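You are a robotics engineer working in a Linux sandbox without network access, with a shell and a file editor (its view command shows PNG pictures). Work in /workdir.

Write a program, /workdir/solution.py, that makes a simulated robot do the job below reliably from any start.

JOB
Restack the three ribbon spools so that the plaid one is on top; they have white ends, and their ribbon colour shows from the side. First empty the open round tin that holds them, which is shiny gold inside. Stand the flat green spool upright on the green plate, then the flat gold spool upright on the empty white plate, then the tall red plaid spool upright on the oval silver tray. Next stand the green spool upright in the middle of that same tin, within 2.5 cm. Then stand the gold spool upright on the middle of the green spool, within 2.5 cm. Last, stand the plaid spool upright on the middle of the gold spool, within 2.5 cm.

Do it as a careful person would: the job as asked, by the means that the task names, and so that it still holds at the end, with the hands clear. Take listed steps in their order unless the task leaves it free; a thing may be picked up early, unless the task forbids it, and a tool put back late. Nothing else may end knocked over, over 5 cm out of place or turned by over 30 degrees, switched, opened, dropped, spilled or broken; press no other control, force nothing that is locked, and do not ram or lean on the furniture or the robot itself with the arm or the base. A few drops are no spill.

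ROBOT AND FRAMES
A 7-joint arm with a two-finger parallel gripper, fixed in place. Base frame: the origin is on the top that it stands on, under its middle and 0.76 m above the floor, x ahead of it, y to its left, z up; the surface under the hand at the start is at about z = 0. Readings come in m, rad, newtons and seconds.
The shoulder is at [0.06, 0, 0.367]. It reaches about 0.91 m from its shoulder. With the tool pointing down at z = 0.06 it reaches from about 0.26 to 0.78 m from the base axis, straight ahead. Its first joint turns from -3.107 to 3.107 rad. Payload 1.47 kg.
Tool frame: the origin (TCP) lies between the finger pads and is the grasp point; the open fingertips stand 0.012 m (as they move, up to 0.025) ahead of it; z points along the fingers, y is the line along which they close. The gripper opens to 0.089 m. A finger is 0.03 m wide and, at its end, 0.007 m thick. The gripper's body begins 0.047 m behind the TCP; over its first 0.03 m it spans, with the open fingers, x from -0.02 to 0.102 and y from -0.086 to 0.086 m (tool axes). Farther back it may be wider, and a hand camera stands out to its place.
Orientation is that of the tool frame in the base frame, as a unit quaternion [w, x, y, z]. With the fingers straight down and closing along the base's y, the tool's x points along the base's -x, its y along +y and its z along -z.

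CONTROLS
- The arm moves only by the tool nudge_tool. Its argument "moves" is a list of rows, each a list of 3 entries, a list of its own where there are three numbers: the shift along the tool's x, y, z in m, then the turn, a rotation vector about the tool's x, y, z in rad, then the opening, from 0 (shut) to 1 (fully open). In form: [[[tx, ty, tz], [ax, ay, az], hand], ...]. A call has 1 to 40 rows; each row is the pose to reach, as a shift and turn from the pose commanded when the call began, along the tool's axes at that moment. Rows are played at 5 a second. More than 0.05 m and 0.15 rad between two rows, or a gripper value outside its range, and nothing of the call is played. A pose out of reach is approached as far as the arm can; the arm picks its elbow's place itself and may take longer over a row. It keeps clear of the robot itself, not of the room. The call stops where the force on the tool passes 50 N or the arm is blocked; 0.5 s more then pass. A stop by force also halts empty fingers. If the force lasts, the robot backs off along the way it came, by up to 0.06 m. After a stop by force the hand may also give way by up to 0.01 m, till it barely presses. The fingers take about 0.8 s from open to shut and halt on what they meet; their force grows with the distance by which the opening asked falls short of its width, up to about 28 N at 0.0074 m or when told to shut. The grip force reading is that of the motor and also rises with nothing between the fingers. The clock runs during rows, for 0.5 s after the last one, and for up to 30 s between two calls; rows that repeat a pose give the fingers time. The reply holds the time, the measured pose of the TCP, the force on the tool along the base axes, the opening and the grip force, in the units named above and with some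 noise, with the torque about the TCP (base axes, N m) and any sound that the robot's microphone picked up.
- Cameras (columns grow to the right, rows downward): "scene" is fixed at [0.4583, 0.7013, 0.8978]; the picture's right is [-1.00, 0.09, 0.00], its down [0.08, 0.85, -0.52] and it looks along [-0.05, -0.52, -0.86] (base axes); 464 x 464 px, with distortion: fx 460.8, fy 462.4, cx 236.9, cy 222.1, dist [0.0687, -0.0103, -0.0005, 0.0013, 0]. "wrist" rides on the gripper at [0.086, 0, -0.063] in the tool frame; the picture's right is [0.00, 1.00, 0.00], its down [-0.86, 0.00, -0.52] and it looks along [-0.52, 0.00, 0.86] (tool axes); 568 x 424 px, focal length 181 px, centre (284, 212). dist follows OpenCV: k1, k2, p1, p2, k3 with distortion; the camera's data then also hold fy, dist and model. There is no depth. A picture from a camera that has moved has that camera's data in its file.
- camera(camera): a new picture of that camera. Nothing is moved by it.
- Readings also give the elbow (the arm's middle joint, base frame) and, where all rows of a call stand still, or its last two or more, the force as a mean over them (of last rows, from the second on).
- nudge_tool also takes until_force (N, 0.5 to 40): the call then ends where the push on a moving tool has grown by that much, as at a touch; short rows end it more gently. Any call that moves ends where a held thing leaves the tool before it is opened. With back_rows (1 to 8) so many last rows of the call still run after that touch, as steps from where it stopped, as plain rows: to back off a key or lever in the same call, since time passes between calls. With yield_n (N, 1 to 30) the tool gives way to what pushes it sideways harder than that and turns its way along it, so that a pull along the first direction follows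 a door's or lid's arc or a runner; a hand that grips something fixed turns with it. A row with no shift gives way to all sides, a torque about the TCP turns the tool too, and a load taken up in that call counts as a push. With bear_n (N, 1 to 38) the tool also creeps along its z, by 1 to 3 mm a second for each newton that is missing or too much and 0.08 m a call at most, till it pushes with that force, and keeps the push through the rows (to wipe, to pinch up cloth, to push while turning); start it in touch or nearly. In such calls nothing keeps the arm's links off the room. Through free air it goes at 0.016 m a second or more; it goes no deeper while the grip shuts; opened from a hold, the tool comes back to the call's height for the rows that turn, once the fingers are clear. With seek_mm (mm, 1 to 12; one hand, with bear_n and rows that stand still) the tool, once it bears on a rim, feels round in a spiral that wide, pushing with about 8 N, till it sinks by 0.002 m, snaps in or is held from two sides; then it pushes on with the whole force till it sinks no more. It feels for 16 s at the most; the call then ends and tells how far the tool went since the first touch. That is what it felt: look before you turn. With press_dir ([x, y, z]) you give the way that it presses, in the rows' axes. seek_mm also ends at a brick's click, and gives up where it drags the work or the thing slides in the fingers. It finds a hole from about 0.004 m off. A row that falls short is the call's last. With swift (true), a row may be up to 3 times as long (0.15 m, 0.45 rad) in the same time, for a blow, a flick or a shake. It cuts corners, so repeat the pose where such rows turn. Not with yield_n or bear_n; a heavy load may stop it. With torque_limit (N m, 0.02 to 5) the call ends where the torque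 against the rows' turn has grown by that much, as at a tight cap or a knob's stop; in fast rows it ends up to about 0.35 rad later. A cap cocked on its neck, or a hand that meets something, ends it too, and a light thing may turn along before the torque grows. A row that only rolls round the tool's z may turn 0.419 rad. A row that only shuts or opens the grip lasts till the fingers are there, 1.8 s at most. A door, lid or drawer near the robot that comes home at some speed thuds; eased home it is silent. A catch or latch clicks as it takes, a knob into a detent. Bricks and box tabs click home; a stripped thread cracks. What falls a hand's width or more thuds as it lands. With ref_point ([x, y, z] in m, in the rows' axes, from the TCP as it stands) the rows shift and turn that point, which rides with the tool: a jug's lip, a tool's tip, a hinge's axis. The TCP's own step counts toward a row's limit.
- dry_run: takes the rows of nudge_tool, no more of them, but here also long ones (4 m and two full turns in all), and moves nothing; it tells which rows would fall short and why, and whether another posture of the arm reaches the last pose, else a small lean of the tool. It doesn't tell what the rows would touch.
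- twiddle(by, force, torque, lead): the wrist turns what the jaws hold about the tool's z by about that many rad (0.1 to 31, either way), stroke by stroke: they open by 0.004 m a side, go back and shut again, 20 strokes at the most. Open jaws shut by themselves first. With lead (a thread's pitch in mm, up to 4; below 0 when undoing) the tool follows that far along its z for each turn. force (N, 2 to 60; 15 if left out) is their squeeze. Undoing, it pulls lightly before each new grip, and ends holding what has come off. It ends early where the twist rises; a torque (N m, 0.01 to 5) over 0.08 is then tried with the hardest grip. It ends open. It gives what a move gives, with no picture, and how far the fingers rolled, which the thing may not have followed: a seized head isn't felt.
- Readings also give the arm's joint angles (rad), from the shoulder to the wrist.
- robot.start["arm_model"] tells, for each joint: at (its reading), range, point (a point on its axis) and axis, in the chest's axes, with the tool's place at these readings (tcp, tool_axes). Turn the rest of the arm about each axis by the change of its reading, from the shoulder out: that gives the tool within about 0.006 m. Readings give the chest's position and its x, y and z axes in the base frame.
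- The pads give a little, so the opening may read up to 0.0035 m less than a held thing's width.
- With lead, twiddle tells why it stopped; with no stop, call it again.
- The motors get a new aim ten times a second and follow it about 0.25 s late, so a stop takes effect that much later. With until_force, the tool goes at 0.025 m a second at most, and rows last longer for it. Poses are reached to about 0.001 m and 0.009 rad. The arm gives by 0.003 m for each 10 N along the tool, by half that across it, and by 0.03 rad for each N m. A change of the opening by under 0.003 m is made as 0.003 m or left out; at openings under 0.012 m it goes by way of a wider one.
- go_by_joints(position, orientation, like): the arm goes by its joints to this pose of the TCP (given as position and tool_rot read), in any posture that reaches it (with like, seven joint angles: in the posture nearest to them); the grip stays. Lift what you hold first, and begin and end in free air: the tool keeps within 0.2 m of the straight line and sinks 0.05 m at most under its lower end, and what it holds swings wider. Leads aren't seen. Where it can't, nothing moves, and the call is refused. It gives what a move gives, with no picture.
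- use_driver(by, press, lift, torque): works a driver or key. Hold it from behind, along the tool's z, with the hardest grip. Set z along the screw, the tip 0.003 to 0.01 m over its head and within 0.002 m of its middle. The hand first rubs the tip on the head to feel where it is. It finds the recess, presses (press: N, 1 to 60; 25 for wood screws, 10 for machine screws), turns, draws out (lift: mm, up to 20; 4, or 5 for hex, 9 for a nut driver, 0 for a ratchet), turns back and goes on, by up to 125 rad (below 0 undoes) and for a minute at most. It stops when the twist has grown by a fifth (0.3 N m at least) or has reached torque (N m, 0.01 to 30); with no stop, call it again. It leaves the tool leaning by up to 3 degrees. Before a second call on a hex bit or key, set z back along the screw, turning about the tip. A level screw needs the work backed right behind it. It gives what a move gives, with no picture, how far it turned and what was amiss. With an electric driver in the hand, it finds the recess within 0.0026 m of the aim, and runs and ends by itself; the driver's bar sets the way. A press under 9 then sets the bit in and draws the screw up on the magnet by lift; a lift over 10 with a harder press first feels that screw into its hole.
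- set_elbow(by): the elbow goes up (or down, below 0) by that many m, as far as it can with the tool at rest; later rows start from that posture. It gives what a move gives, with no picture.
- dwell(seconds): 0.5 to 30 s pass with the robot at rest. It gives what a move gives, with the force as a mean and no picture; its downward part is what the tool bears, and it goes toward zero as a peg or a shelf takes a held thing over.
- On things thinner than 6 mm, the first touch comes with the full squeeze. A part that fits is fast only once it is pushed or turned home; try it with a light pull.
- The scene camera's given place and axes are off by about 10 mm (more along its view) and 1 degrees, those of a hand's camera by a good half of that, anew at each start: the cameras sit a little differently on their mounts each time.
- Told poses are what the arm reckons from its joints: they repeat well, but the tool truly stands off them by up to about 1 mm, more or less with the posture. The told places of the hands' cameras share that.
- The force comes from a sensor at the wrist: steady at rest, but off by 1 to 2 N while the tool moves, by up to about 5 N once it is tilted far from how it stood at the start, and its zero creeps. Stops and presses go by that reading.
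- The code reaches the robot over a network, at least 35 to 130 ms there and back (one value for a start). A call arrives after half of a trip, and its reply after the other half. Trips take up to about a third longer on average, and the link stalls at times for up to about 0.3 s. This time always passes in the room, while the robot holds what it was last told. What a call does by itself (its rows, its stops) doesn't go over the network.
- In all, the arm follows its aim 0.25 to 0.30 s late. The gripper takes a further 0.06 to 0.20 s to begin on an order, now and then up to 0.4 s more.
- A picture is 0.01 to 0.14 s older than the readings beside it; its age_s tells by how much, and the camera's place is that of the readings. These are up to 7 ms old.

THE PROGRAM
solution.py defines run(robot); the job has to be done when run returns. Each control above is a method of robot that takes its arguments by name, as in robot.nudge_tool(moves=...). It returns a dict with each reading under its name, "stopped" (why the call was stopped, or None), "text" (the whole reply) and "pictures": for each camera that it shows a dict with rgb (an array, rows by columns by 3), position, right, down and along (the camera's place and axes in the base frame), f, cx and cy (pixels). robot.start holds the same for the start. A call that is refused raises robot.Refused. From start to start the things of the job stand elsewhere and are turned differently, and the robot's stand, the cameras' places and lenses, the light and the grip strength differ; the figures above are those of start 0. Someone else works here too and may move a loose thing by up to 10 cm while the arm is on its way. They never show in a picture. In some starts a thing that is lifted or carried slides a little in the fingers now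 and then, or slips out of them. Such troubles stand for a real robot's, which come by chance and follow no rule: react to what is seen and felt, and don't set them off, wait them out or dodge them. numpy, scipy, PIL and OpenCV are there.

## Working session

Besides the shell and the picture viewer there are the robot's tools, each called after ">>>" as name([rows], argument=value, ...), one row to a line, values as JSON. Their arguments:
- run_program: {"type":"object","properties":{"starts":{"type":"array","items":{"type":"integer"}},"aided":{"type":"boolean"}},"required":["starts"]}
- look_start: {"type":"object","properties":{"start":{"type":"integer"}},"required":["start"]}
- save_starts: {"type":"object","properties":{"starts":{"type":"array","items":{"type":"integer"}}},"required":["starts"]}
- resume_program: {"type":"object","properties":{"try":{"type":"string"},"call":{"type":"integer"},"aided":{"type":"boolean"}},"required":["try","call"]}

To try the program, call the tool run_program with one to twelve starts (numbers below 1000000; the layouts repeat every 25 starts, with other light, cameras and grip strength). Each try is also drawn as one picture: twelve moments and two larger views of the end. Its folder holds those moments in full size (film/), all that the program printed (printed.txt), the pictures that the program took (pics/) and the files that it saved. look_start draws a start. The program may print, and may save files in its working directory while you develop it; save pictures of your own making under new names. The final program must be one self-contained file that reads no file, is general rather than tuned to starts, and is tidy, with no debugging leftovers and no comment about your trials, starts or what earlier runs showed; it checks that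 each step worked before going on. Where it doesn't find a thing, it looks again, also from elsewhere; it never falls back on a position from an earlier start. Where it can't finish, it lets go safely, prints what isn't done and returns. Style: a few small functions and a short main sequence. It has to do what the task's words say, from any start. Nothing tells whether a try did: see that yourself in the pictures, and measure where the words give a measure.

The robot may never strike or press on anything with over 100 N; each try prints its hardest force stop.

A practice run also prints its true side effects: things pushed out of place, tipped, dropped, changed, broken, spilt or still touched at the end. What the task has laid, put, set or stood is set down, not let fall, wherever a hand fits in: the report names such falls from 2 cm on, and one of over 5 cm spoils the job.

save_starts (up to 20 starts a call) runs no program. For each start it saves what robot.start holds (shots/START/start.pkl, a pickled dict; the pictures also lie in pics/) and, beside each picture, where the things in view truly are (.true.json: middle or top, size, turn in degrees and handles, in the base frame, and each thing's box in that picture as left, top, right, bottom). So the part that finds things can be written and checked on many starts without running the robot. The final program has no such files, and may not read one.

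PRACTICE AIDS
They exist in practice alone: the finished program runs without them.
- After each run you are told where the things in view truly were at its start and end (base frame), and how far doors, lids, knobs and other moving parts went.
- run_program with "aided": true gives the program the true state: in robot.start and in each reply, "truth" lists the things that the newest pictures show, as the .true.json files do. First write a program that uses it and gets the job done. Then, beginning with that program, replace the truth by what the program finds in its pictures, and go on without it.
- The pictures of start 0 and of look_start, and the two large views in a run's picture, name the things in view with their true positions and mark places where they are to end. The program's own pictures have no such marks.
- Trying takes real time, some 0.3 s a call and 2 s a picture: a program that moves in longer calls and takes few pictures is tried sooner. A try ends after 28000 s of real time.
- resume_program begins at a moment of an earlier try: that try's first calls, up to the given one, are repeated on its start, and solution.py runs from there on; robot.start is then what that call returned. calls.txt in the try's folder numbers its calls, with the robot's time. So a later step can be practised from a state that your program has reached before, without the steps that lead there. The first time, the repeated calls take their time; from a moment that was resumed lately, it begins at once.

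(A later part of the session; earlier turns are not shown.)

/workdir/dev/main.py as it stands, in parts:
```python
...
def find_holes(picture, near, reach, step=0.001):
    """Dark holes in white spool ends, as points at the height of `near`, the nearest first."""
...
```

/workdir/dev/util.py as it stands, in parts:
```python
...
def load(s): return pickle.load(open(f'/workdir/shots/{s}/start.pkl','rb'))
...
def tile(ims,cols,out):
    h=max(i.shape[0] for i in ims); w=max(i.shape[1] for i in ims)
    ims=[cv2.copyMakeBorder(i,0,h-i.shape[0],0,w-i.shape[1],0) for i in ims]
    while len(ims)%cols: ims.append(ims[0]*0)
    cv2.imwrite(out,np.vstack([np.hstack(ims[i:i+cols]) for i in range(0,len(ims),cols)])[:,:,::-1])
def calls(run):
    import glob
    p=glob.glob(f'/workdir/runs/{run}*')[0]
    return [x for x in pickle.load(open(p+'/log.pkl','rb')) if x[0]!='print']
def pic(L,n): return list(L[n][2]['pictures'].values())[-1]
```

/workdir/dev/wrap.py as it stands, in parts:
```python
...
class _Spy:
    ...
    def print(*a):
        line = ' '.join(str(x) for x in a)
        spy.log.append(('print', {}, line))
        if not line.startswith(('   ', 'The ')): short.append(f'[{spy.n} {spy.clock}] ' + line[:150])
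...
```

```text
truly, at the end (base frame, m): satin ribbon spool middle [0.507, 0.443, 0.015], turned -34.0 degrees; side plate middle [0.544, 0.219, 0.01], turned -45.0 degrees; satin ribbon spool middle [0.506, 0.442, 0.041], turned -35.0 degrees; side plate middle [0.361, 0.106, 0.01], turned -45.0 degrees; plaid ribbon spool middle [0.504, 0.441, 0.089], turned -44.0 degrees; silver tray middle [0.622, -0.056, 0.018], turned -45.0 degrees; cookie tin middle [0.508, 0.446, 0.033], turned -5.0 degrees; tin lid middle [0.399, 0.56, 0.067], turned -35.0 degrees; tin lid middle [0.664, 0.4, 0.065], turned -45.0 degrees; pail handle middle [0.68, 0.5, 0.078], turned to -0.0 degrees (shut 0.0, open 160.0); red pail middle [0.664, 0.4, 0.064], turned -9.0 degrees; pail handle middle [0.648, 0.3, 0.078], turned to -0.0 degrees (shut 0.0, open 160.0); small plain treat bag pack middle [0.398, 0.391, 0.001], its own corners [[0.327, 0.41, 0.001], [0.422, 0.321, 0.001], [0.469, 0.372, 0.001], [0.374, 0.461, 0.001]], 100% lying open; large cookie tin middle [0.399, 0.56, 0.036], turned -35.0 degrees; small cookie tin middle [0.664, 0.4, 0.037], turned -45.0 degrees; Merry Christmas treat bag pack middle [0.338, 0.319, 0.045], its own corners [[0.234, 0.34, 0.07], [0.356, 0.221, 0.001], [0.437, 0.303, 0.001], [0.313, 0.423, 0.067]], 92% lying open
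truly, parts that move: pail handle turns from 0 (shut) to 160 (open) degrees: -0 at the start, -0 to -0 on the way, -0 at the end; pail handle turns from 0 (shut) to 160 (open) degrees: -0 at the start, -0 to -0 on the way, -0 at the end; pail handle turns from 0 (shut) to 160 (open) degrees: -0 at the start, -0 to -0 on the way, -0 at the end

start 17: the program ran to its end; ended at 263 s after 166 calls; force stops 0; side effects: none; picture: runs/008_start17/film.png
truly, at the start (base frame, m): satin ribbon spool middle [0.466, 0.484, 0.11], turned -45.0 degrees; side plate middle [0.509, 0.255, 0.01], turned -45.0 degrees; satin ribbon spool middle [0.466, 0.484, 0.084], turned -45.0 degrees; side plate middle [0.325, 0.142, 0.01], turned -45.0 degrees; plaid ribbon spool middle [0.466, 0.484, 0.037], turned -45.0 degrees; silver tray middle [0.587, -0.021, 0.018], turned -45.0 degrees; cookie cup middle [0.395, -0.123, 0.031], turned -36.0 degrees; cookie cup middle [0.36, -0.085, 0.028], turned 167.0 degrees; cookie cup middle [0.433, -0.161, 0.03], turned -163.0 degrees; cookie cup middle [0.317, -0.06, 0.028], turned 107.0 degrees; cookie cup middle [0.466, -0.201, 0.031], turned -74.0 degrees; cookie cup middle [0.362, -0.16, 0.031], turned -167.0 degrees; cookie cup middle [0.326, -0.128, 0.029], turned -86.0 degrees; cookie cup middle [0.397, -0.195, 0.028], turned 43.0 degrees; cookie cup middle [0.287, -0.099, 0.026], turned -107.0 degrees; cookie cup middle [0.429, -0.233, 0.026], turned -128.0 degrees
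truly, at the end (base frame, m): satin ribbon spool middle [0.471, 0.478, 0.015], turned -38.0 degrees; side plate middle [0.509, 0.255, 0.01], turned -45.0 degrees; satin ribbon spool middle [0.471, 0.478, 0.041], turned -34.0 degrees; side plate middle [0.325, 0.142, 0.01], turned -45.0 degrees; plaid ribbon spool middle [0.47, 0.479, 0.089], turned -55.0 degrees; silver tray middle [0.587, -0.021, 0.018], turned -45.0 degrees; cookie tin middle [0.473, 0.482, 0.033], turned -5.0 degrees; tin lid middle [0.364, 0.595, 0.067], turned -35.0 degrees; tin lid middle [0.628, 0.435, 0.065], turned -45.0 degrees; pail handle middle [0.644, 0.535, 0.078], turned to -0.0 degrees (shut 0.0, open 160.0); red pail middle [0.628, 0.435, 0.064], turned -9.0 degrees; small plain treat bag pack middle [0.363, 0.427, 0.001], its own corners [[0.291, 0.445, 0.001], [0.386, 0.357, 0.001], [0.434, 0.408, 0.001], [0.339, 0.496, 0.001]], 100% lying open; pail handle middle [0.613, 0.335, 0.078], turned to -0.0 degrees (shut 0.0, open 160.0); large cookie tin middle [0.364, 0.595, 0.036], turned -35.0 degrees; small cookie tin middle [0.628, 0.435, 0.037], turned -45.0 degrees; Merry Christmas treat bag pack middle [0.302, 0.355, 0.045], its own corners [[0.198, 0.375, 0.07], [0.321, 0.256, 0.001], [0.401, 0.338, 0.001], [0.278, 0.458, 0.067]], 92% lying open
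truly, parts that move: pail handle turns from 0 (shut) to 160 (open) degrees: -0 at the start, -0 to -0 on the way, -0 at the end; pail handle turns from 0 (shut) to 160 (open) degrees: -0 at the start, -0 to -0 on the way, -0 at the end; pail handle turns from 0 (shut) to 160 (open) degrees: -0 at the start, -0 to -0 on the way, -0 at the end

start 18: the program ran to its end; ended at 259 s after 166 calls; force stops 0; side effects: none; picture: runs/008_start18/film.png
truly, at the start (base frame, m): satin ribbon spool middle [0.501, 0.449, 0.11], turned -45.0 degrees; side plate middle [0.544, 0.219, 0.01], turned -45.0 degrees; satin ribbon spool middle [0.501, 0.449, 0.084], turned -45.0 degrees; side plate middle [0.361, 0.106, 0.01], turned -45.0 degrees; plaid ribbon spool middle [0.501, 0.449, 0.037], turned -45.0 degrees; silver tray middle [0.622, -0.056, 0.018], turned -45.0 degrees; cookie cup middle [0.396, -0.12, 0.028], turned 167.0 degrees; cookie cup middle [0.352, -0.095, 0.028], turned 107.0 degrees; cookie cup middle [0.43, -0.158, 0.031], turned -36.0 degrees; cookie cup middle [0.468, -0.197, 0.03], turned -163.0 degrees; cookie cup middle [0.361, -0.163, 0.029], turned -86.0 degrees; cookie cup middle [0.322, -0.134, 0.026], turned -107.0 degrees; cookie cup middle [0.398, -0.195, 0.031], turned -167.0 degrees; cookie cup middle [0.432, -0.23, 0.028], turned 43.0 degrees; cookie cup middle [0.501, -0.236, 0.031], turned -74.0 degrees; cookie cup middle [0.327, -0.198, 0.03], turned -106.0 degrees
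truly, at the end (base frame, m): satin ribbon spool middle [0.508, 0.443, 0.015], turned -42.0 degrees; side plate middle [0.544, 0.219, 0.01], turned -45.0 degrees; satin ribbon spool middle [0.508, 0.442, 0.041], turned -36.0 degrees; side plate middle [0.361, 0.106, 0.01], turned -45.0 degrees; plaid ribbon spool middle [0.508, 0.441, 0.089], turned -61.0 degrees; silver tray middle [0.622, -0.056, 0.018], turned -45.0 degrees; open tin top [0.508, 0.446, 0.004], turned -5.0 degrees; cookie tin middle [0.508, 0.446, 0.033], turned -5.0 degrees; tin lid middle [0.399, 0.56, 0.067], turned -35.0 degrees; tin lid middle [0.664, 0.4, 0.065], turned -45.0 degrees; pail handle middle [0.68, 0.5, 0.078], turned to -0.0 degrees (shut 0.0, open 160.0); red pail middle [0.664, 0.4, 0.064], turned -9.0 degrees; pail handle middle [0.648, 0.3, 0.078], turned to -0.0 degrees (shut 0.0, open 160.0); small plain treat bag pack middle [0.398, 0.391, 0.001], its own corners [[0.327, 0.41, 0.001], [0.422, 0.321, 0.001], [0.469, 0.372, 0.001], [0.374, 0.461, 0.001]], 100% lying open; large cookie tin middle [0.399, 0.56, 0.036], turned -35.0 degrees; Merry Christmas treat bag pack middle [0.338, 0.319, 0.045], its own corners [[0.234, 0.34, 0.07], [0.356, 0.221, 0.001], [0.437, 0.303, 0.001], [0.313, 0.423, 0.067]], 92% lying open
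truly, parts that move: pail handle turns from 0 (shut) to 160 (open) degrees: -0 at the start, -0 to -0 on the way, -0 at the end; pail handle turns from 0 (shut) to 160 (open) degrees: -0 at the start, -0 to -0 on the way, -0 at the end; pail handle turns from 0 (shut) to 160 (open) degrees: -0 at the start, -0 to -0 on the way, -0 at the end
```

```bash
cd /workdir && cat dev/main.py && cat dev/wrap.py && cat dev/build.sh
```

```text
"""Restack three ribbon spools in their tin so that the plaid one ends on top."""
from collections import namedtuple

import cv2
import numpy as np
from scipy.optimize import least_squares
from scipy.spatial.transform import Rotation

FULL_OPENING = 0.089
LOOK_Z = 0.21           # tool height for looking: the fingers clear the stack and the pail
CARRY_CLEARANCE = 0.15  # height of a carried spool's foot
UP = np.array([0.0, 0.0, 1.0])

# squeeze: how far under its width the jaws are asked to go (the card ends crack under a full grip)
Spool = namedtuple("Spool", "name radius height squeeze")
GREEN = Spool("green spool", 0.036, 0.026, 0.005)
GOLD = Spool("gold spool", 0.036, 0.026, 0.005)
PLAID = Spool("plaid spool", 0.038, 0.069, 0.005)

# a, b: half axes of the rim; colour: a test on the red, green and blue channels; scallop: depth of 12 lobes
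Dish = namedtuple("Dish", "name a b rim_z floor_z colour scallop", defaults=[0])
GREEN_PLATE = Dish("green plate", 0.1, 0.1, 0.02, 0.006, lambda r, g, b: (g > 1.15 * r) & (g > 1.15 * b))
WHITE_PLATE = Dish("white plate", 0.1, 0.1, 0.02, 0.006, lambda r, g, b: (b > 130) & (b > 0.62 * r) & (r > 0.8 * g))
TRAY = Dish("silver tray", 0.162, 0.1055, 0.034, 0.02, lambda r, g, b: (g > 0.5 * r) & (g < 1.1 * r) & (b > 0.55 * g), 0.016)
TIN = Dish("tin", 0.072, 0.072, 0.066, 0.002, lambda r, g, b: (g > 0.5 * r) & (g < 1.02 * r) & (b < 0.8 * g))
PAIL = Dish("red pail", 0.095, 0.095, 0.127, 0.0, lambda r, g, b: (g < 0.35 * r) & (r > 70))

# The hand as discs: x and y in the tool frame, radius, and height of the underside over the TCP.
HAND = np.array([[0.086, 0, 0.022, 0.04], [-0.045, 0, 0.028, 0.07], [0, 0.07, 0.018, 0.035],
                 [0, -0.07, 0.018, 0.035], [0, 0.045, 0.015, -0.018], [0, -0.045, 0.015, -0.018]])

# Turn and lean of the hand, and where the spool's hole then lies in the tool frame.
CALIBRATION_VIEWS = [(0, (0, 0), (0, 0, 0.15)), (0, (0, -0.35), (0.03, 0, 0.11)), (-1.1, (0, 0.3), (0, 0, 0.1)),
                     (-2.2, (0, 0), (0, 0, 0.08)), (-1.1, (0, -0.3), (0.04, 0, 0.11)),
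                     (-0.5, (-0.3, 0), (0.03, 0.03, 0.11)), (0, (0, 0), (0, 0, 0.08))]


class Trouble(Exception):
    """A step did not work."""


# ---------------------------------------------------------------- pictures

def axes(picture):
    return np.array([picture["right"], picture["down"], picture["along"]])


def remount(picture, error):
    """The picture with its camera's pose corrected by a shift and a turn in the camera's axes."""
    right, down, along = Rotation.from_rotvec(error[3:]).as_matrix().T @ axes(picture)
    position = picture["position"] + error[:3] @ axes(picture)
    return {**picture, "position": position, "right": right, "down": down, "along": along}


def sample(picture, points):
    """Colours at a grid of points in space, and which of them the picture shows."""
    local = (points - picture["position"]) @ axes(picture).T
    depth = np.maximum(local[..., 2], 1e-3)
    x, y = local[..., 0] / depth, local[..., 1] / depth
    k1, k2, p1, p2, k3 = picture.get("dist", np.zeros(5))
    r2 = x * x + y * y
    gain = 1 + r2 * (k1 + r2 * (k2 + r2 * k3))
    u = picture["cx"] + picture["f"] * (x * gain + 2 * p1 * x * y + p2 * (r2 + 2 * x * x))
    v = picture["cy"] + picture.get("fy", picture["f"]) * (y * gain + 2 * p2 * x * y + p1 * (r2 + 2 * y * y))
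    rows, columns = picture["rgb"].shape[:2]
    seen = (depth > 0.02) & (r2 < 4) & (u > 1) & (u < columns - 2) & (v > 1) & (v < rows - 2)
    if "free_to" in picture:
        seen &= np.where(abs(x) < 0.35, y < picture["free_to"], y < np.where(abs(x) < 0.75, 0.15, 0.45))
    u, v = (np.where(seen, w, 0).astype(np.float32) for w in (u, v))
    return cv2.remap(picture["rgb"].astype(np.float32), u, v, cv2.INTER_LINEAR), seen


def level_grid(middle, z, reach, step):
    ticks = np.arange(-round(reach / step), round(reach / step) + 1) * step
    x, y = np.meshgrid(middle[0] + ticks, middle[1] + ticks)
    return np.dstack([x, y, np.full_like(x, z)])


def edge_field(image, seen):
    """Edge directions as the cosine and sine of twice their angle, fading out where the edge is faint."""
    smooth = cv2.GaussianBlur(np.sqrt(image), (0, 0), 0.8)
    gx, gy = cv2.Sobel(smooth, -1, 1, 0) / 8, cv2.Sobel(smooth, -1, 0, 1) / 8
    xx, yy, xy = (cv2.GaussianBlur(m.sum(2), (0, 0), 1.0) for m in (gx * gx, gy * gy, gx * gy))
    weight = cv2.erode(seen.astype(np.uint8), np.ones((5, 5))) / (xx + yy + 0.1)
    return (xx - yy) * weight, 2 * xy * weight


def rim_kernels(dish, turn, step):
    """Weights for a dish's rim, for the two parts of its edge direction, and for its inside."""
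    x, y, _ = level_grid((0, 0), 0, dish.a + 5 * step, step).transpose(2, 0, 1)
    u, v = (x * np.cos(turn) + y * np.sin(turn)) / dish.a, (y * np.cos(turn) - x * np.sin(turn)) / dish.b
    size = np.hypot(u, v) / (1 + dish.scallop * np.cos(12 * np.arctan2(v, u)))
    dy, dx = np.gradient(size)
    outside = (size - 1) / (np.hypot(dx, dy) + 1e-9)
    rim, inside, angle = np.exp(-0.5 * outside ** 2), outside < -2, 2 * np.arctan2(dy, dx)
    rim /= rim.sum()
    return rim, rim * np.cos(angle), rim * np.sin(angle), inside / inside.sum()


def correlate(image, kernel):
    return cv2.filter2D(image.astype(np.float32), -1, kernel.astype(np.float32), borderType=cv2.BORDER_CONSTANT)


def find_dish(pictures, dish, near, reach, step=0.002):
    """Middle of the dish's floor, from its rim and colour, or None."""
    grid = level_grid(near, dish.rim_z, reach + dish.a, step)
    layers = []
    for picture in pictures:
        image, seen = sample(picture, grid)
        layers.append([seen, *edge_field(image, seen), dish.colour(*image.transpose(2, 0, 1)) & seen])
    layers = np.sum(layers, axis=0)
    seen, cosine, sine, coloured = layers / np.maximum(layers[0], 1)
    score = np.zeros(seen.shape)
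    for turn in np.radians(np.arange(0, 180, 4)) if dish.a != dish.b else [0]:
        rim, rim_cosine, rim_sine, inside = rim_kernels(dish, turn, step)
        fit = (correlate(cosine, rim_cosine) + correlate(sine, rim_sine)) / np.maximum(correlate(seen, rim), 0.4)
        filled = correlate(coloured, inside) / np.maximum(correlate(seen, inside), 0.3)
        score = np.maximum(score, fit * np.minimum(filled / 0.3, 1))
    score[np.linalg.norm(grid[..., :2] - near[:2], axis=2) > reach] = 0
    best = np.unravel_index(score.argmax(), score.shape)
    print("   dish", dish.name, grid[best].round(3), round(score[best], 2), round(score[np.linalg.norm(grid - grid[best], axis=2) > 0.03].max(), 2))  # DEV
    return np.append(grid[best][:2], dish.floor_z) if score[best] > 0.5 else None


def find_holes(picture, near, reach, step=0.001):
    """Dark holes in white spool ends, as points at the height of `near`, the nearest first."""
    grid = level_grid(near, near[2], reach + 0.02, step)
    image, seen = sample(picture, grid)
    light = np.where(seen, image.min(2), 0)
    smooth = cv2.GaussianBlur(light, (0, 0), 0.002 / step)
    radius = np.linalg.norm(level_grid((0, 0), 0, 0.018, step), axis=2)
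    around = cv2.erode(smooth, (abs(radius - 0.017) < step).astype(np.uint8))
    count, labels = cv2.connectedComponents(((around > 95) & (smooth < 0.5 * around) & seen).astype(np.uint8))
    holes = []
    for label in range(1, count):
        core = labels == label
        close = np.linalg.norm(grid - grid[core].mean(0), axis=2) < 0.013
        level = around[core].max()
        weight = np.clip((0.7 * level - light[close]) / (0.4 * level), 0, 1)
        if 0.004 < step * np.sqrt(weight.sum() / np.pi) < 0.011:
            holes.append(weight @ grid[close] / weight.sum())
    return sorted(holes, key=lambda hole: np.linalg.norm(hole - near))


def intersect(sightings):
    """The point nearest to the sight lines of (picture, point) pairs, and by how much they miss it."""
    origins = np.array([picture["position"] for picture, _ in sightings])
    lines = np.array([point for _, point in sightings]) - origins
    across = np.array([np.eye(3) - np.outer(line, line) / (line @ line) for line in lines])
    point = np.linalg.solve(across.sum(0), np.einsum("nij,nj->i", across, origins))
    return point, np.einsum("nij,nj->ni", across, point - origins)


def spool_by_ribbon(picture, top):
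    """Which spool has its end at `top`, told from the ribbon on the side that faces the camera."""
    toward = picture["position"] - top
    angle, drop = np.meshgrid(np.arctan2(toward[1], toward[0]) + np.linspace(-0.7, 0.7, 21), np.linspace(0.011, 0.019, 5))
    image, _ = sample(picture, top + np.dstack([0.034 * np.cos(angle), 0.034 * np.sin(angle), -drop]))
    r, g, b = np.median(image, axis=(0, 1))
    print("   ribbon", r, g, b)  # DEV
    return GREEN if g > 0.8 * r else GOLD if b < 0.64 * g else PLAID


# ---------------------------------------------------------------- the arm

def pointing_down(yaw, lean=(0, 0)):
    """Fingers down with the hand camera facing along `yaw`, then leant about the tool's x and y."""
    return Rotation.from_euler("z", yaw) * Rotation.from_euler("y", np.pi) * Rotation.from_rotvec([*lean, 0])


def heading(yaw):
    return np.array([np.cos(yaw), np.sin(yaw), 0.0])


def easy_yaw(point):
    """Camera nearly on the robot's side of the hand, with the wrist clear of its limit."""
    return np.arctan2(point[1], point[0]) - np.radians(25)


def at_height(point, z):
    return np.array([point[0], point[1], z])


class Arm:
    def __init__(self, robot):
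        self.robot, self.state = robot, robot.start
        self.opening, self.held, self.hang = FULL_OPENING, None, 0.0
        self.mount_error = np.zeros(6)

    @property
    def position(self):
        return np.array(self.state["position"])

    @property
    def rotation(self):
        return Rotation.from_quat(self.state["tool_rot"], scalar_first=True)

    def gripping(self):
        return self.state["finger_force"] > 3 and self.state["finger_gap"] > self.opening + 0.0005

    def play(self, poses, **options):
        rows = [[list(map(float, shift)), list(map(float, turn)), self.opening / FULL_OPENING] for shift, turn in poses]
        self.state = self.robot.nudge_tool(moves=rows, **options)
        if self.held and not self.gripping():
            spool, self.held = self.held, None
            raise Trouble(f"the {spool.name} slipped out of the fingers")

    def go(self, position, rotation=None, speed=0.2):
        """Move smoothly in a straight line through free air."""
        back = self.rotation.inv()
        shift = back.apply(position - self.position)
        turn = np.zeros(3) if rotation is None else (back * rotation).as_rotvec()
        rows = int(np.clip(np.ceil(1.5 * max(np.linalg.norm(shift) / (0.2 * speed), np.linalg.norm(turn) / 0.14)), 1, 39))
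        t = np.append(np.arange(1, rows + 1) / rows, 1)
        self.play([(shift * s, turn * s) for s in t * t * (3 - 2 * t)])
        if self.state["stopped"] or np.linalg.norm(self.position - position) > 0.015:
            raise Trouble(f"the hand did not get to {position.round(3)}: {self.state['stopped']}")

    def feel(self, position, force=4):
        """Move slowly in a straight line; True if a touch ended the move."""
        shift = self.rotation.inv().apply(position - self.position)
        rows = int(np.clip(np.ceil(np.linalg.norm(shift) / 0.005), 1, 40))
        self.play([(shift * k / rows, np.zeros(3)) for k in range(1, rows + 1)], until_force=force)
        return bool(self.state["stopped"])

    def rise(self, z):
        if self.position[2] < z - 0.002:
            self.go(at_height(self.position, z), speed=0.12)

    def fingers(self, opening):
        self.opening = min(opening, FULL_OPENING)
        self.play([(np.zeros(3), np.zeros(3))] * 2)

    def look(self):
        """A hand camera picture; "free_to" tells how far down the view between the fingers is free."""
        picture = remount(self.robot.camera(camera="wrist")["pictures"]["wrist"], self.mount_error)
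        if not self.held:
            return {**picture, "free_to": 0.75}
        foot = self.position + self.rotation.apply([self.held.radius + 0.002, 0, self.hang])
        _, y, depth = axes(picture) @ (foot - picture["position"])
        return {**picture, "free_to": y / depth}


# ---------------------------------------------------------------- finding things

def survey(arm, places):
    """Look over the area that the scene camera watches and note where everything is."""
    scene = arm.robot.start["pictures"]["scene"]
    middle = scene["position"] - scene["along"] * scene["position"][2] / scene["along"][2]
    bearing = np.arctan2(middle[1], middle[0])
    pictures = []
    for k, side in enumerate(np.radians([-25, 0, 25, 50, -50])):
        position = at_height(0.53 * heading(bearing + side), 0.34)
        rotation = pointing_down(easy_yaw(position))
        if k == 0:
            arm.rise(0.34)
            arm.state = arm.robot.go_by_joints(
                position=position.tolist(), orientation=rotation.as_quat(scalar_first=True).tolist(),
                like=[float(bearing + side), 0.0, 0.0, 1.9, 0.0, 1.2, -2.7])
        else:
            arm.go(position, rotation)
        pictures.append(arm.look())
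        if k >= 2:
            found = {dish: find_dish(pictures, dish, middle, 0.55) for dish in (GREEN_PLATE, WHITE_PLATE, TRAY, PAIL)}
            tops = find_holes(pictures[-1], at_height(middle, 0.123), 0.55, 0.0015)
            if tops and all(place is not None for place in found.values()):
                places.update(found)
                places[GREEN] = tops[0]
                return
    raise Trouble("the spools, plates and tray were not all found")


def calibrate(arm, places):
    """Measure how the hand camera sits on its mount by sighting the top spool's hole from all round."""
    top, sightings = places[GREEN], []
    for turn, lean, offset in CALIBRATION_VIEWS:
        rotation = pointing_down(easy_yaw(top) + turn, lean)
        arm.go(top - rotation.apply(offset), rotation)
        picture = arm.look()
        sightings += [(picture, hole) for hole in find_holes(picture, top, 0.13)[:1]]

    def moved(error):
        return [(new := remount(picture, error), new["position"] + (axes(picture) @ (hole - picture["position"])) @ axes(new))
                for picture, hole in sightings]

    def misfit(error):
        return np.concatenate([intersect(moved(error))[1].ravel() / 0.0004, error[:3] / 0.006, error[3:] / 0.012])

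    error = least_squares(misfit, np.zeros(6), x_scale=0.01).x
    top, misses = intersect(moved(error))
    print("   calib", len(sightings), error.round(4), top.round(4), np.linalg.norm(misses, axis=1).round(4))  # DEV
    if len(sightings) < 6 or abs(misses).max() > 0.002:
        raise Trouble("the sightings of the top spool do not agree")
    arm.mount_error, places[GREEN] = error, top


def free_yaw(point, places):
    """The turn of the hand that keeps it farthest from the pail with its TCP at this point."""
    def worth(yaw):
        parts = point + pointing_down(yaw).apply(HAND[:, :3] * [1, 1, 0])
        gaps = np.linalg.norm((parts - places[PAIL])[:, :2], axis=1) - HAND[:, 2] - PAIL.a
        return min(gaps[point[2] + HAND[:, 3] < PAIL.rim_z + 0.02].min(initial=1), 0.02) - 0.01 * abs(yaw - easy_yaw(point))
    return max(easy_yaw(point) + np.radians(np.arange(-130, 11, 5)), key=worth)


def locate(arm, places, spool):
    """Sight the spool's top from two places, ending over it."""
    near = places[spool]
    arm.rise(LOOK_Z)
    for _ in range(3):
        yaw = free_yaw(near, places)
        arm.go(at_height(near - 0.09 * heading(yaw + 0.6), LOOK_Z + 0.02), pointing_down(yaw))
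        first = arm.look()
        for hole in find_holes(first, near, 0.15):
            arm.go(at_height(hole, LOOK_Z), pointing_down(yaw))
            second = arm.look()
            for other in find_holes(second, hole, 0.06):
                top, misses = intersect([(first, hole), (second, other)])
                print("   top", spool.name, top.round(4), abs(misses).max().round(4))  # DEV
                if abs(misses).max() < 0.0015:
                    places[spool] = top
                    return second
    raise Trouble(f"the {spool.name} was not found")


# ---------------------------------------------------------------- the steps

def pick(arm, places, spool, base):
    locate(arm, places, spool)
    top = places[spool]
    depth = 0.015 if spool is PLAID else -0.005 if base is TIN else 0.0
    grip = top - depth * UP
    rotation = pointing_down(free_yaw(grip, places))
    arm.fingers(FULL_OPENING)
    arm.go(at_height(top, LOOK_Z), rotation)
    arm.go(top + 0.04 * UP, rotation, speed=0.12)
    holes = find_holes(arm.look(), top, 0.02)
    if not holes or np.linalg.norm(holes[0] - top) > 0.004:
        raise Trouble(f"the {spool.name} has been moved")
    if arm.feel(grip):
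        raise Trouble(f"the fingers touched something beside the {spool.name}")
    arm.fingers(2 * spool.radius - spool.squeeze)
    if not arm.gripping():
        raise Trouble(f"the fingers missed the {spool.name}")
    hang = spool.height - depth
    arm.held, arm.hang = spool, hang
    arm.rise(CARRY_CLEARANCE + hang)
    return hang


def find_base(arm, places, base, picture):
    if isinstance(base, Dish):
        place = find_dish([picture], base, places[base], 0.13)
    else:
        place = next(iter(find_holes(picture, places[base], 0.13)), None)
    if place is None:
        raise Trouble(f"the {base.name} was not found")
    places[base] = place
    return place


def put(arm, places, spool, base, hang):
    yaw = free_yaw(places[base] + hang * UP, places)
    z = CARRY_CLEARANCE + hang
    arm.go(at_height(places[base] + 0.03 * heading(yaw), z + 0.02), pointing_down(yaw), speed=0.15)
    picture = arm.look()
    spool_by_ribbon(picture, arm.position + (spool.height - hang) * UP)  # DEV
    target = find_base(arm, places, base, picture) + hang * UP
    rotation = pointing_down(free_yaw(target, places))
    arm.go(at_height(target, z), rotation)
    arm.go(at_height(target, max(target[2] + 0.03, 0.09 if base in (TIN, GREEN) else 0)), rotation, speed=0.1)
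    arm.look()  # DEV
    touched = arm.feel(target - 0.012 * UP, force=3)
    print("   touch", touched, (arm.position - target).round(4))  # DEV
    arm.held = None
    arm.fingers(2 * spool.radius + 0.007)
    places[spool] = places[base] + spool.height * UP
    arm.feel(arm.position + 0.03 * UP, force=8)
    arm.rise(LOOK_Z)


def transfer(arm, places, spool, base):
    for _ in range(3):
        try:
            put(arm, places, spool, base, pick(arm, places, spool, base))
            picture = locate(arm, places, spool)
            if isinstance(base, Dish):
                find_base(arm, places, base, picture)
            miss = places[spool] - spool.height * UP - places[base]
            print("   miss", miss.round(4))  # DEV
            if np.linalg.norm(miss[:2]) < (0.018 if base in (TIN, GREEN, GOLD) else 0.04) and abs(miss[2]) < 0.007:
                return
        except Trouble as trouble:
            print(trouble)
            if "slipped" in str(trouble):
                places[spool] = at_height(arm.position, 0.04)
                arm.robot.camera(camera="scene")  # DEV
            if arm.held:
                raise
            arm.fingers(FULL_OPENING)
            arm.rise(LOOK_Z)
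    raise Trouble(f"the {spool.name} does not stand on the {base.name}")


def run(robot):
    arm, places = Arm(robot), {}
    steps = [(GREEN, GREEN_PLATE), (GOLD, WHITE_PLATE), (PLAID, TRAY), (GREEN, TIN), (GOLD, GREEN), (PLAID, GOLD)]
    try:
        survey(arm, places)
        calibrate(arm, places)
        places[GOLD] = places[GREEN] - GREEN.height * UP
        places[PLAID] = places[GOLD] - GOLD.height * UP
        places[TIN] = at_height(places[GREEN], TIN.floor_z)
        for spool, base in steps:
            transfer(arm, places, spool, base)
            print(f"The {spool.name} stands on the {base.name}.")
    except Trouble as trouble:
        print("Not done:", trouble)


# ======== DEV WRAPPER
import pickle as _pk, sys as _sys, builtins as _bi, io as _io
_run = run
class _Spy:
    def __init__(s, robot):
        s.r, s.start, s.Refused, s.log = robot, robot.start, robot.Refused, []
        s.log.append(('start', {}, robot.start)); s.clock = 0; s.n = 0
    def __getattr__(s, name):
        def call(**kw):
            out = getattr(s.r, name)(**kw); s.n += 1
            s.clock = out.get('clock', s.clock)
            s.log.append((name, kw, out))
            if out.get('heard') or (out.get('stopped') and 'as much as was asked' not in out['stopped']):
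                print('!!', s.n, s.clock, out.get('heard'), out.get('stopped'), out.get('position'))
            return out
        return call
def run(robot):
    global print
    spy = _Spy(robot); short = []
    def print(*a):
        line = ' '.join(str(x) for x in a)
        spy.log.append(('print', {}, line))
        if not line.startswith(('   ', 'The ')): short.append(f'[{spy.n} {spy.clock}] ' + line[:150])
    try:
        _run(spy)
    finally:
        _pk.dump(spy.log, open('log.pkl', 'wb'))
        _bi.print('\n'.join(short[-14:]))
#!/bin/bash
# dev: with logging wrapper; clean: final file
cd /workdir
if [ "$1" = clean ]; then grep -v '# DEV$' dev/main.py > solution.py; else cat dev/main.py dev/wrap.py > solution.py; fi
python3 -m py_compile solution.py && rm -rf __pycache__
```

```bash
cd /workdir && cat dev/util.py dev/show.py && ls runs && ls runs/008_start15 runs/008_start15/pics && python3 dev/show.py runs/008_start15 v
```

```text
import pickle,cv2,numpy as np,json
from scipy.spatial.transform import Rotation as R
np.set_printoptions(precision=4,suppress=True,linewidth=200)
def load(s): return pickle.load(open(f'/workdir/shots/{s}/start.pkl','rb'))
def project(c,P):
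    P=np.asarray(P,float)-np.asarray(c['position'])
    z=P@np.asarray(c['along']); x=P@np.asarray(c['right'])/z; y=P@np.asarray(c['down'])/z
    if c.get('dist') is not None:
        k1,k2,p1,p2,k3=c['dist']; r=x*x+y*y; g=1+k1*r+k2*r*r+k3*r**3
        x,y=x*g+2*p1*x*y+p2*(r+2*x*x), y*g+p1*(r+2*y*y)+2*p2*x*y
    return np.stack([c['cx']+c['f']*x,c['cy']+c.get('fy',c['f'])*y],-1)
def ortho(c,centre,z,half,res):
    a=np.arange(-half,half+res/2,res); X,Y=np.meshgrid(centre[0]+a,centre[1]+a)
    uv=project(c,np.stack([X,Y,0*X+z],-1)).astype(np.float32)
    return cv2.remap(c['rgb'],uv[...,0],uv[...,1],cv2.INTER_LINEAR)
def truth(s):
    T=[]
    for c in('scene','wrist'):
        T+=json.load(open(f'/workdir/shots/{s}/pics/000_{c}.true.json'))['things']
    return T
def tile(ims,cols,out):
    h=max(i.shape[0] for i in ims); w=max(i.shape[1] for i in ims)
    ims=[cv2.copyMakeBorder(i,0,h-i.shape[0],0,w-i.shape[1],0) for i in ims]
    while len(ims)%cols: ims.append(ims[0]*0)
    cv2.imwrite(out,np.vstack([np.hstack(ims[i:i+cols]) for i in range(0,len(ims),cols)])[:,:,::-1])
def calls(run):
    import glob
    p=glob.glob(f'/workdir/runs/{run}*')[0]
    return [x for x in pickle.load(open(p+'/log.pkl','rb')) if x[0]!='print']
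def pic(L,n): return list(L[n][2]['pictures'].values())[-1]
import sys,pickle,numpy as np
def show(run,verbose=False,lo=0,hi=1e9):
    L=pickle.load(open(f'{run}/log.pkl','rb')); n=-1; last={}
    for name,kw,r in L:
        if name!='print': n+=1
        if name in('camera','start') and 'truth' in r:
            ch=[]
            for x in r['truth']:
                if 'centre' in x and any(k in x['name'] for k in('spool','plate','silver','cookie tin','red pail')):
                    seen=last.setdefault(x['name'],[])
                    if not any(np.linalg.norm(np.array(x['centre'])-c)<0.004 for c in seen):
                        seen.append(np.array(x['centre'])); ch.append(f"{x['name'][:6]}{x['centre']}t{x.get('tilt')}")
            if ch and lo<=n<=hi: print(n,'      TRUTH',' '.join(ch))
        if not lo<=n<=hi: continue
        if name=='print': print(n,r[:170])
        elif verbose and 'position' in r: print(n,name[:5],r['clock'],r['position'],r['ft_force'],r['finger_gap'],r['finger_force'],(r['stopped'] or '')[:40],r.get('heard',''))
        elif verbose: print(n,name,kw)
if __name__=='__main__':
    a=sys.argv; show(a[1],len(a)>2 and a[2]=='v',*map(int,a[3:5]))
002_start1
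003_start1
004_start1
005_start3
006_start3
007_start2
007_start4
007_start5
007_start6
008_start10
008_start11
008_start12
008_start13
008_start14
008_start15
008_start16
008_start17
008_start18
008_start7
008_start8
008_start9
runs/008_start15:
calls.txt
film
film.png
log.pkl
pics
printed.txt
solution.py

runs/008_start15/pics:
000_scene.json
000_scene.png
000_wrist.json
000_wrist.png
003_wrist.json
003_wrist.png
006_wrist.json
006_wrist.png
008_wrist.json
008_wrist.png
011_wrist.json
011_wrist.png
013_wrist.json
013_wrist.png
016_wrist.json
016_wrist.png
018_wrist.json
018_wrist.png
021_wrist.json
021_wrist.png
023_wrist.json
023_wrist.png
026_wrist.json
026_wrist.png
0       TRUTH satin [0.466, 0.484, 0.11]t0 side p[0.509, 0.255, 0.01]t0 satin [0.466, 0.484, 0.084]t0 side p[0.325, 0.142, 0.01]t0 plaid [0.466, 0.484, 0.037]t0 silver[0.587, -0.021, 0.018]t0
0 start 0.0 [0.3629, 0.1472, 0.3088] [0.0, 0.0, 0.0] 0.0888 0.0  
1 nudge 1.2 [0.3624, 0.1469, 0.3404] [0.1, 0.0, -0.2] 0.0888 0.0  
2 go_by 3.0 [0.5217, 0.0957, 0.3401] [0.0, 0.2, 0.0] 0.0888 0.1  
3 camera {'camera': 'wrist'}
4 nudge 5.8 [0.4316, 0.3084, 0.3404] [0.1, -0.2, -0.3] 0.0888 0.1  
5       TRUTH cookie[0.473, 0.482, 0.033]t0 red pa[0.628, 0.435, 0.064]t0
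5 camera {'camera': 'wrist'}
6 nudge 8.5 [0.2605, 0.46, 0.3395] [0.2, -0.2, -0.1] 0.0888 0.1  
7       TRUTH lidles[0.205, 0.389, 0.031]t0 large [0.364, 0.595, 0.036]t0
7 camera {'camera': 'wrist'}
7    dish green plate [0.511 0.254 0.02 ] 0.84 0.28
7    dish white plate [0.325 0.138 0.02 ] 0.88 0.47
7    dish silver tray [ 0.589 -0.028  0.034] 0.81 0.64
7    dish red pail [0.635 0.438 0.127] 0.51 0.39
8 nudge 14.7 [0.1816, 0.3973, 0.2731] [0.5, 0.1, 0.0] 0.0888 0.0  
9 camera {'camera': 'wrist'}
10 nudge 16.4 [0.1747, 0.3907, 0.2366] [0.3, -0.2, 0.3] 0.0888 0.0  
11 camera {'camera': 'wrist'}
12 nudge 20.1 [0.2088, 0.3855, 0.2182] [0.2, 0.1, -0.1] 0.0888 0.0  
13 camera {'camera': 'wrist'}
14 nudge 23.7 [0.1813, 0.3975, 0.2035] [0.4, -0.2, -0.2] 0.0888 0.1  
15 camera {'camera': 'wrist'}
16 nudge 27.2 [0.1867, 0.3954, 0.2395] [0.3, -0.2, -0.1] 0.0888 0.0  
17 camera {'camera': 'wrist'}
18 nudge 30.0 [0.2233, 0.3429, 0.2194] [0.2, 0.2, 0.0] 0.0888 0.1  
19 camera {'camera': 'wrist'}
20 nudge 32.3 [0.1814, 0.3973, 0.2035] [0.3, -0.2, 0.0] 0.0888 0.1  
21 camera {'camera': 'wrist'}
21    calib 5 [-0.0024 -0.0049  0.0114  0.0006  0.0105  0.0113] [0.2587 0.4759 0.0646] [0.0001 0.0004 0.0003 0.0004 0.0002]
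21 Not done: the sightings of the top spool do not agree
```

```bash
cd /workdir/dev && cat > t15.py <<'E'
from util import *
import main as m
L=calls('008_start15')
tile([pic(L,n)['rgb'] for n in (3,5,7,9)],2,'/workdir/v.png')
p={**pic(L,7),'free_to':0.75}
print(m.find_holes(p,np.array([0.43,0.3,0.123]),0.55,0.0015))
E
python3 t15.py
```

```text
[array([0.474 , 0.4846, 0.123 ]), array([0.1817, 0.3971, 0.123 ])]
```

View /workdir/v.png

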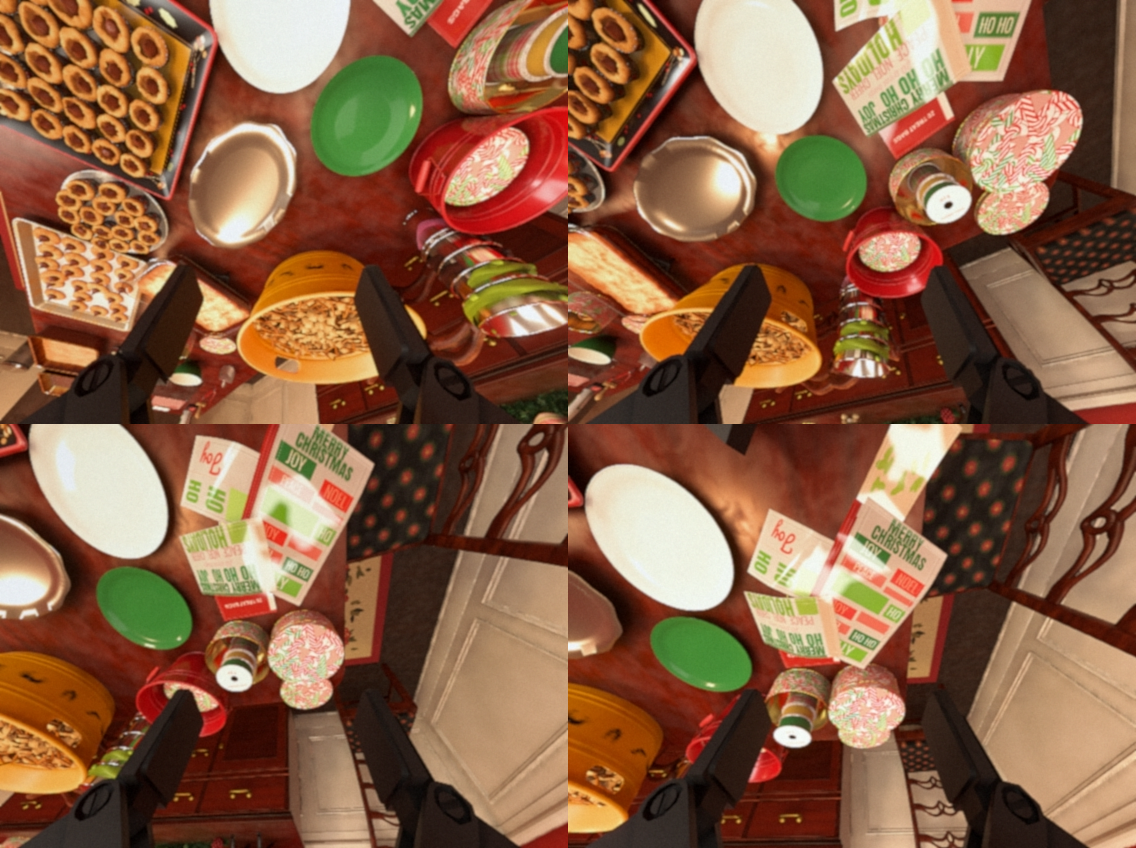

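```bash
cd /workdir/dev && cat > t16.py <<'E'
import pickle,glob,re,numpy as np
for d in sorted(glob.glob('/workdir/runs/008*'),key=lambda s:int(s.split('start')[1])):
    L=pickle.load(open(d+'/log.pkl','rb'))
    P=[x[2] for x in L if x[0]=='print']
    print(d[-7:],' '.join(re.sub(r'\s+',' ',p.split('touch')[1]).split()[0][0]+str(round(1000*float(p.strip(' ]').split()[-1]),1)) for p in P if 'touch' in p[:10]),'|',' '.join(','.join(str(int(float(v))) for v in p.split()[1:]) for p in P if 'ribbon' in p))
    print('       ',[p.split()[-2] for p in P if 'dish red' in p],[round(x[2]['finger_force']) for x in L if x[0]=='nudge_tool' and x[1].get('until_force')==3])
E
python3 t16.py; cat ../runs/008_start13/printed.txt | tail -20
```

```text
_start7 T-0.1 T3.9 T1.5 T1.6 T-1.1 T0.6 | 161,35,27 240,188,187 184,92,42 61,107,41 65,115,45 254,253,238
        ['0.81'] [9, 8, 8, 8, 8, 8]
_start8 T2.1 T2.6 T1.1 T2.9 T-1.1 T1.1 | 27,4,2 212,139,112 195,102,37 89,146,59 90,155,62 255,254,255
        ['0.74'] [10, 10, 10, 10, 9, 10]
_start9 T7.7 T0.1 T0.3 T-0.5 T6.2 T7.8 | 110,66,63 174,122,108 87,66,44 64,118,53 59,113,48 250,250,237
        ['0.77'] [12, 10, 11, 9, 11, 10]
start10 T-0.1 T3.0 T2.2 T2.1 T-0.5 T1.3 | 17,0,0 75,47,40 227,108,44 77,126,50 190,174,103 254,254,239
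        ['0.78'] [8, 8, 7, 7, 8, 7]
start11 T0.2 T1.5 T0.4 T0.6 T0.7 T1.4 | 78,12,9 172,113,94 109,41,18 72,123,50 72,128,52 255,255,255
        ['0.75'] [13, 13, 13, 10, 12, 12]
start12 T8.9 T6.3 T-3.1 T-2.3 T-0.2 T0.2 | 115,81,61 231,168,143 162,96,47 74,46,29 132,60,46 237,236,221
        ['0.77'] [8, 9, 9, 9, 8, 10]
start13 T-0.8 T0.1 T-1.1 T-0.1 T0.3 T0.6 | 15,3,1 61,41,36 152,68,42 68,128,52 69,130,53 152,59,43
        ['0.76'] [10, 10, 10, 10, 10, 10]
start14 T0.1 T0.5 T-0.8 T-0.5 T-0.6 T0.0 | 125,95,74 92,53,43 141,70,24 139,68,53 87,145,66 252,254,253
        ['0.8'] [10, 10, 11, 10, 9, 10]
start15  | 
        ['0.51'] []
start16 T-1.2 T-2.0 T-1.6 T-0.4 T2.9 T1.7 | 242,172,160 158,96,76 103,35,13 66,120,46 71,131,50 253,245,223
        ['0.76'] [13, 13, 12, 12, 14, 12]
start17 T3.7 T0.6 T0.6 T0.5 T6.8 T1.5 | 92,16,12 58,36,29 138,61,33 79,127,49 62,111,36 251,244,220
        ['0.81'] [10, 9, 10, 9, 9, 10]
start18 T0.2 T-0.3 T0.1 T1.0 T1.8 T0.8 | 45,23,12 139,92,83 255,167,90 92,57,43 117,62,52 232,230,223
        ['0.81'] [11, 10, 10, 11, 10, 11]
[150 220.8] the plaid spool has been moved
```

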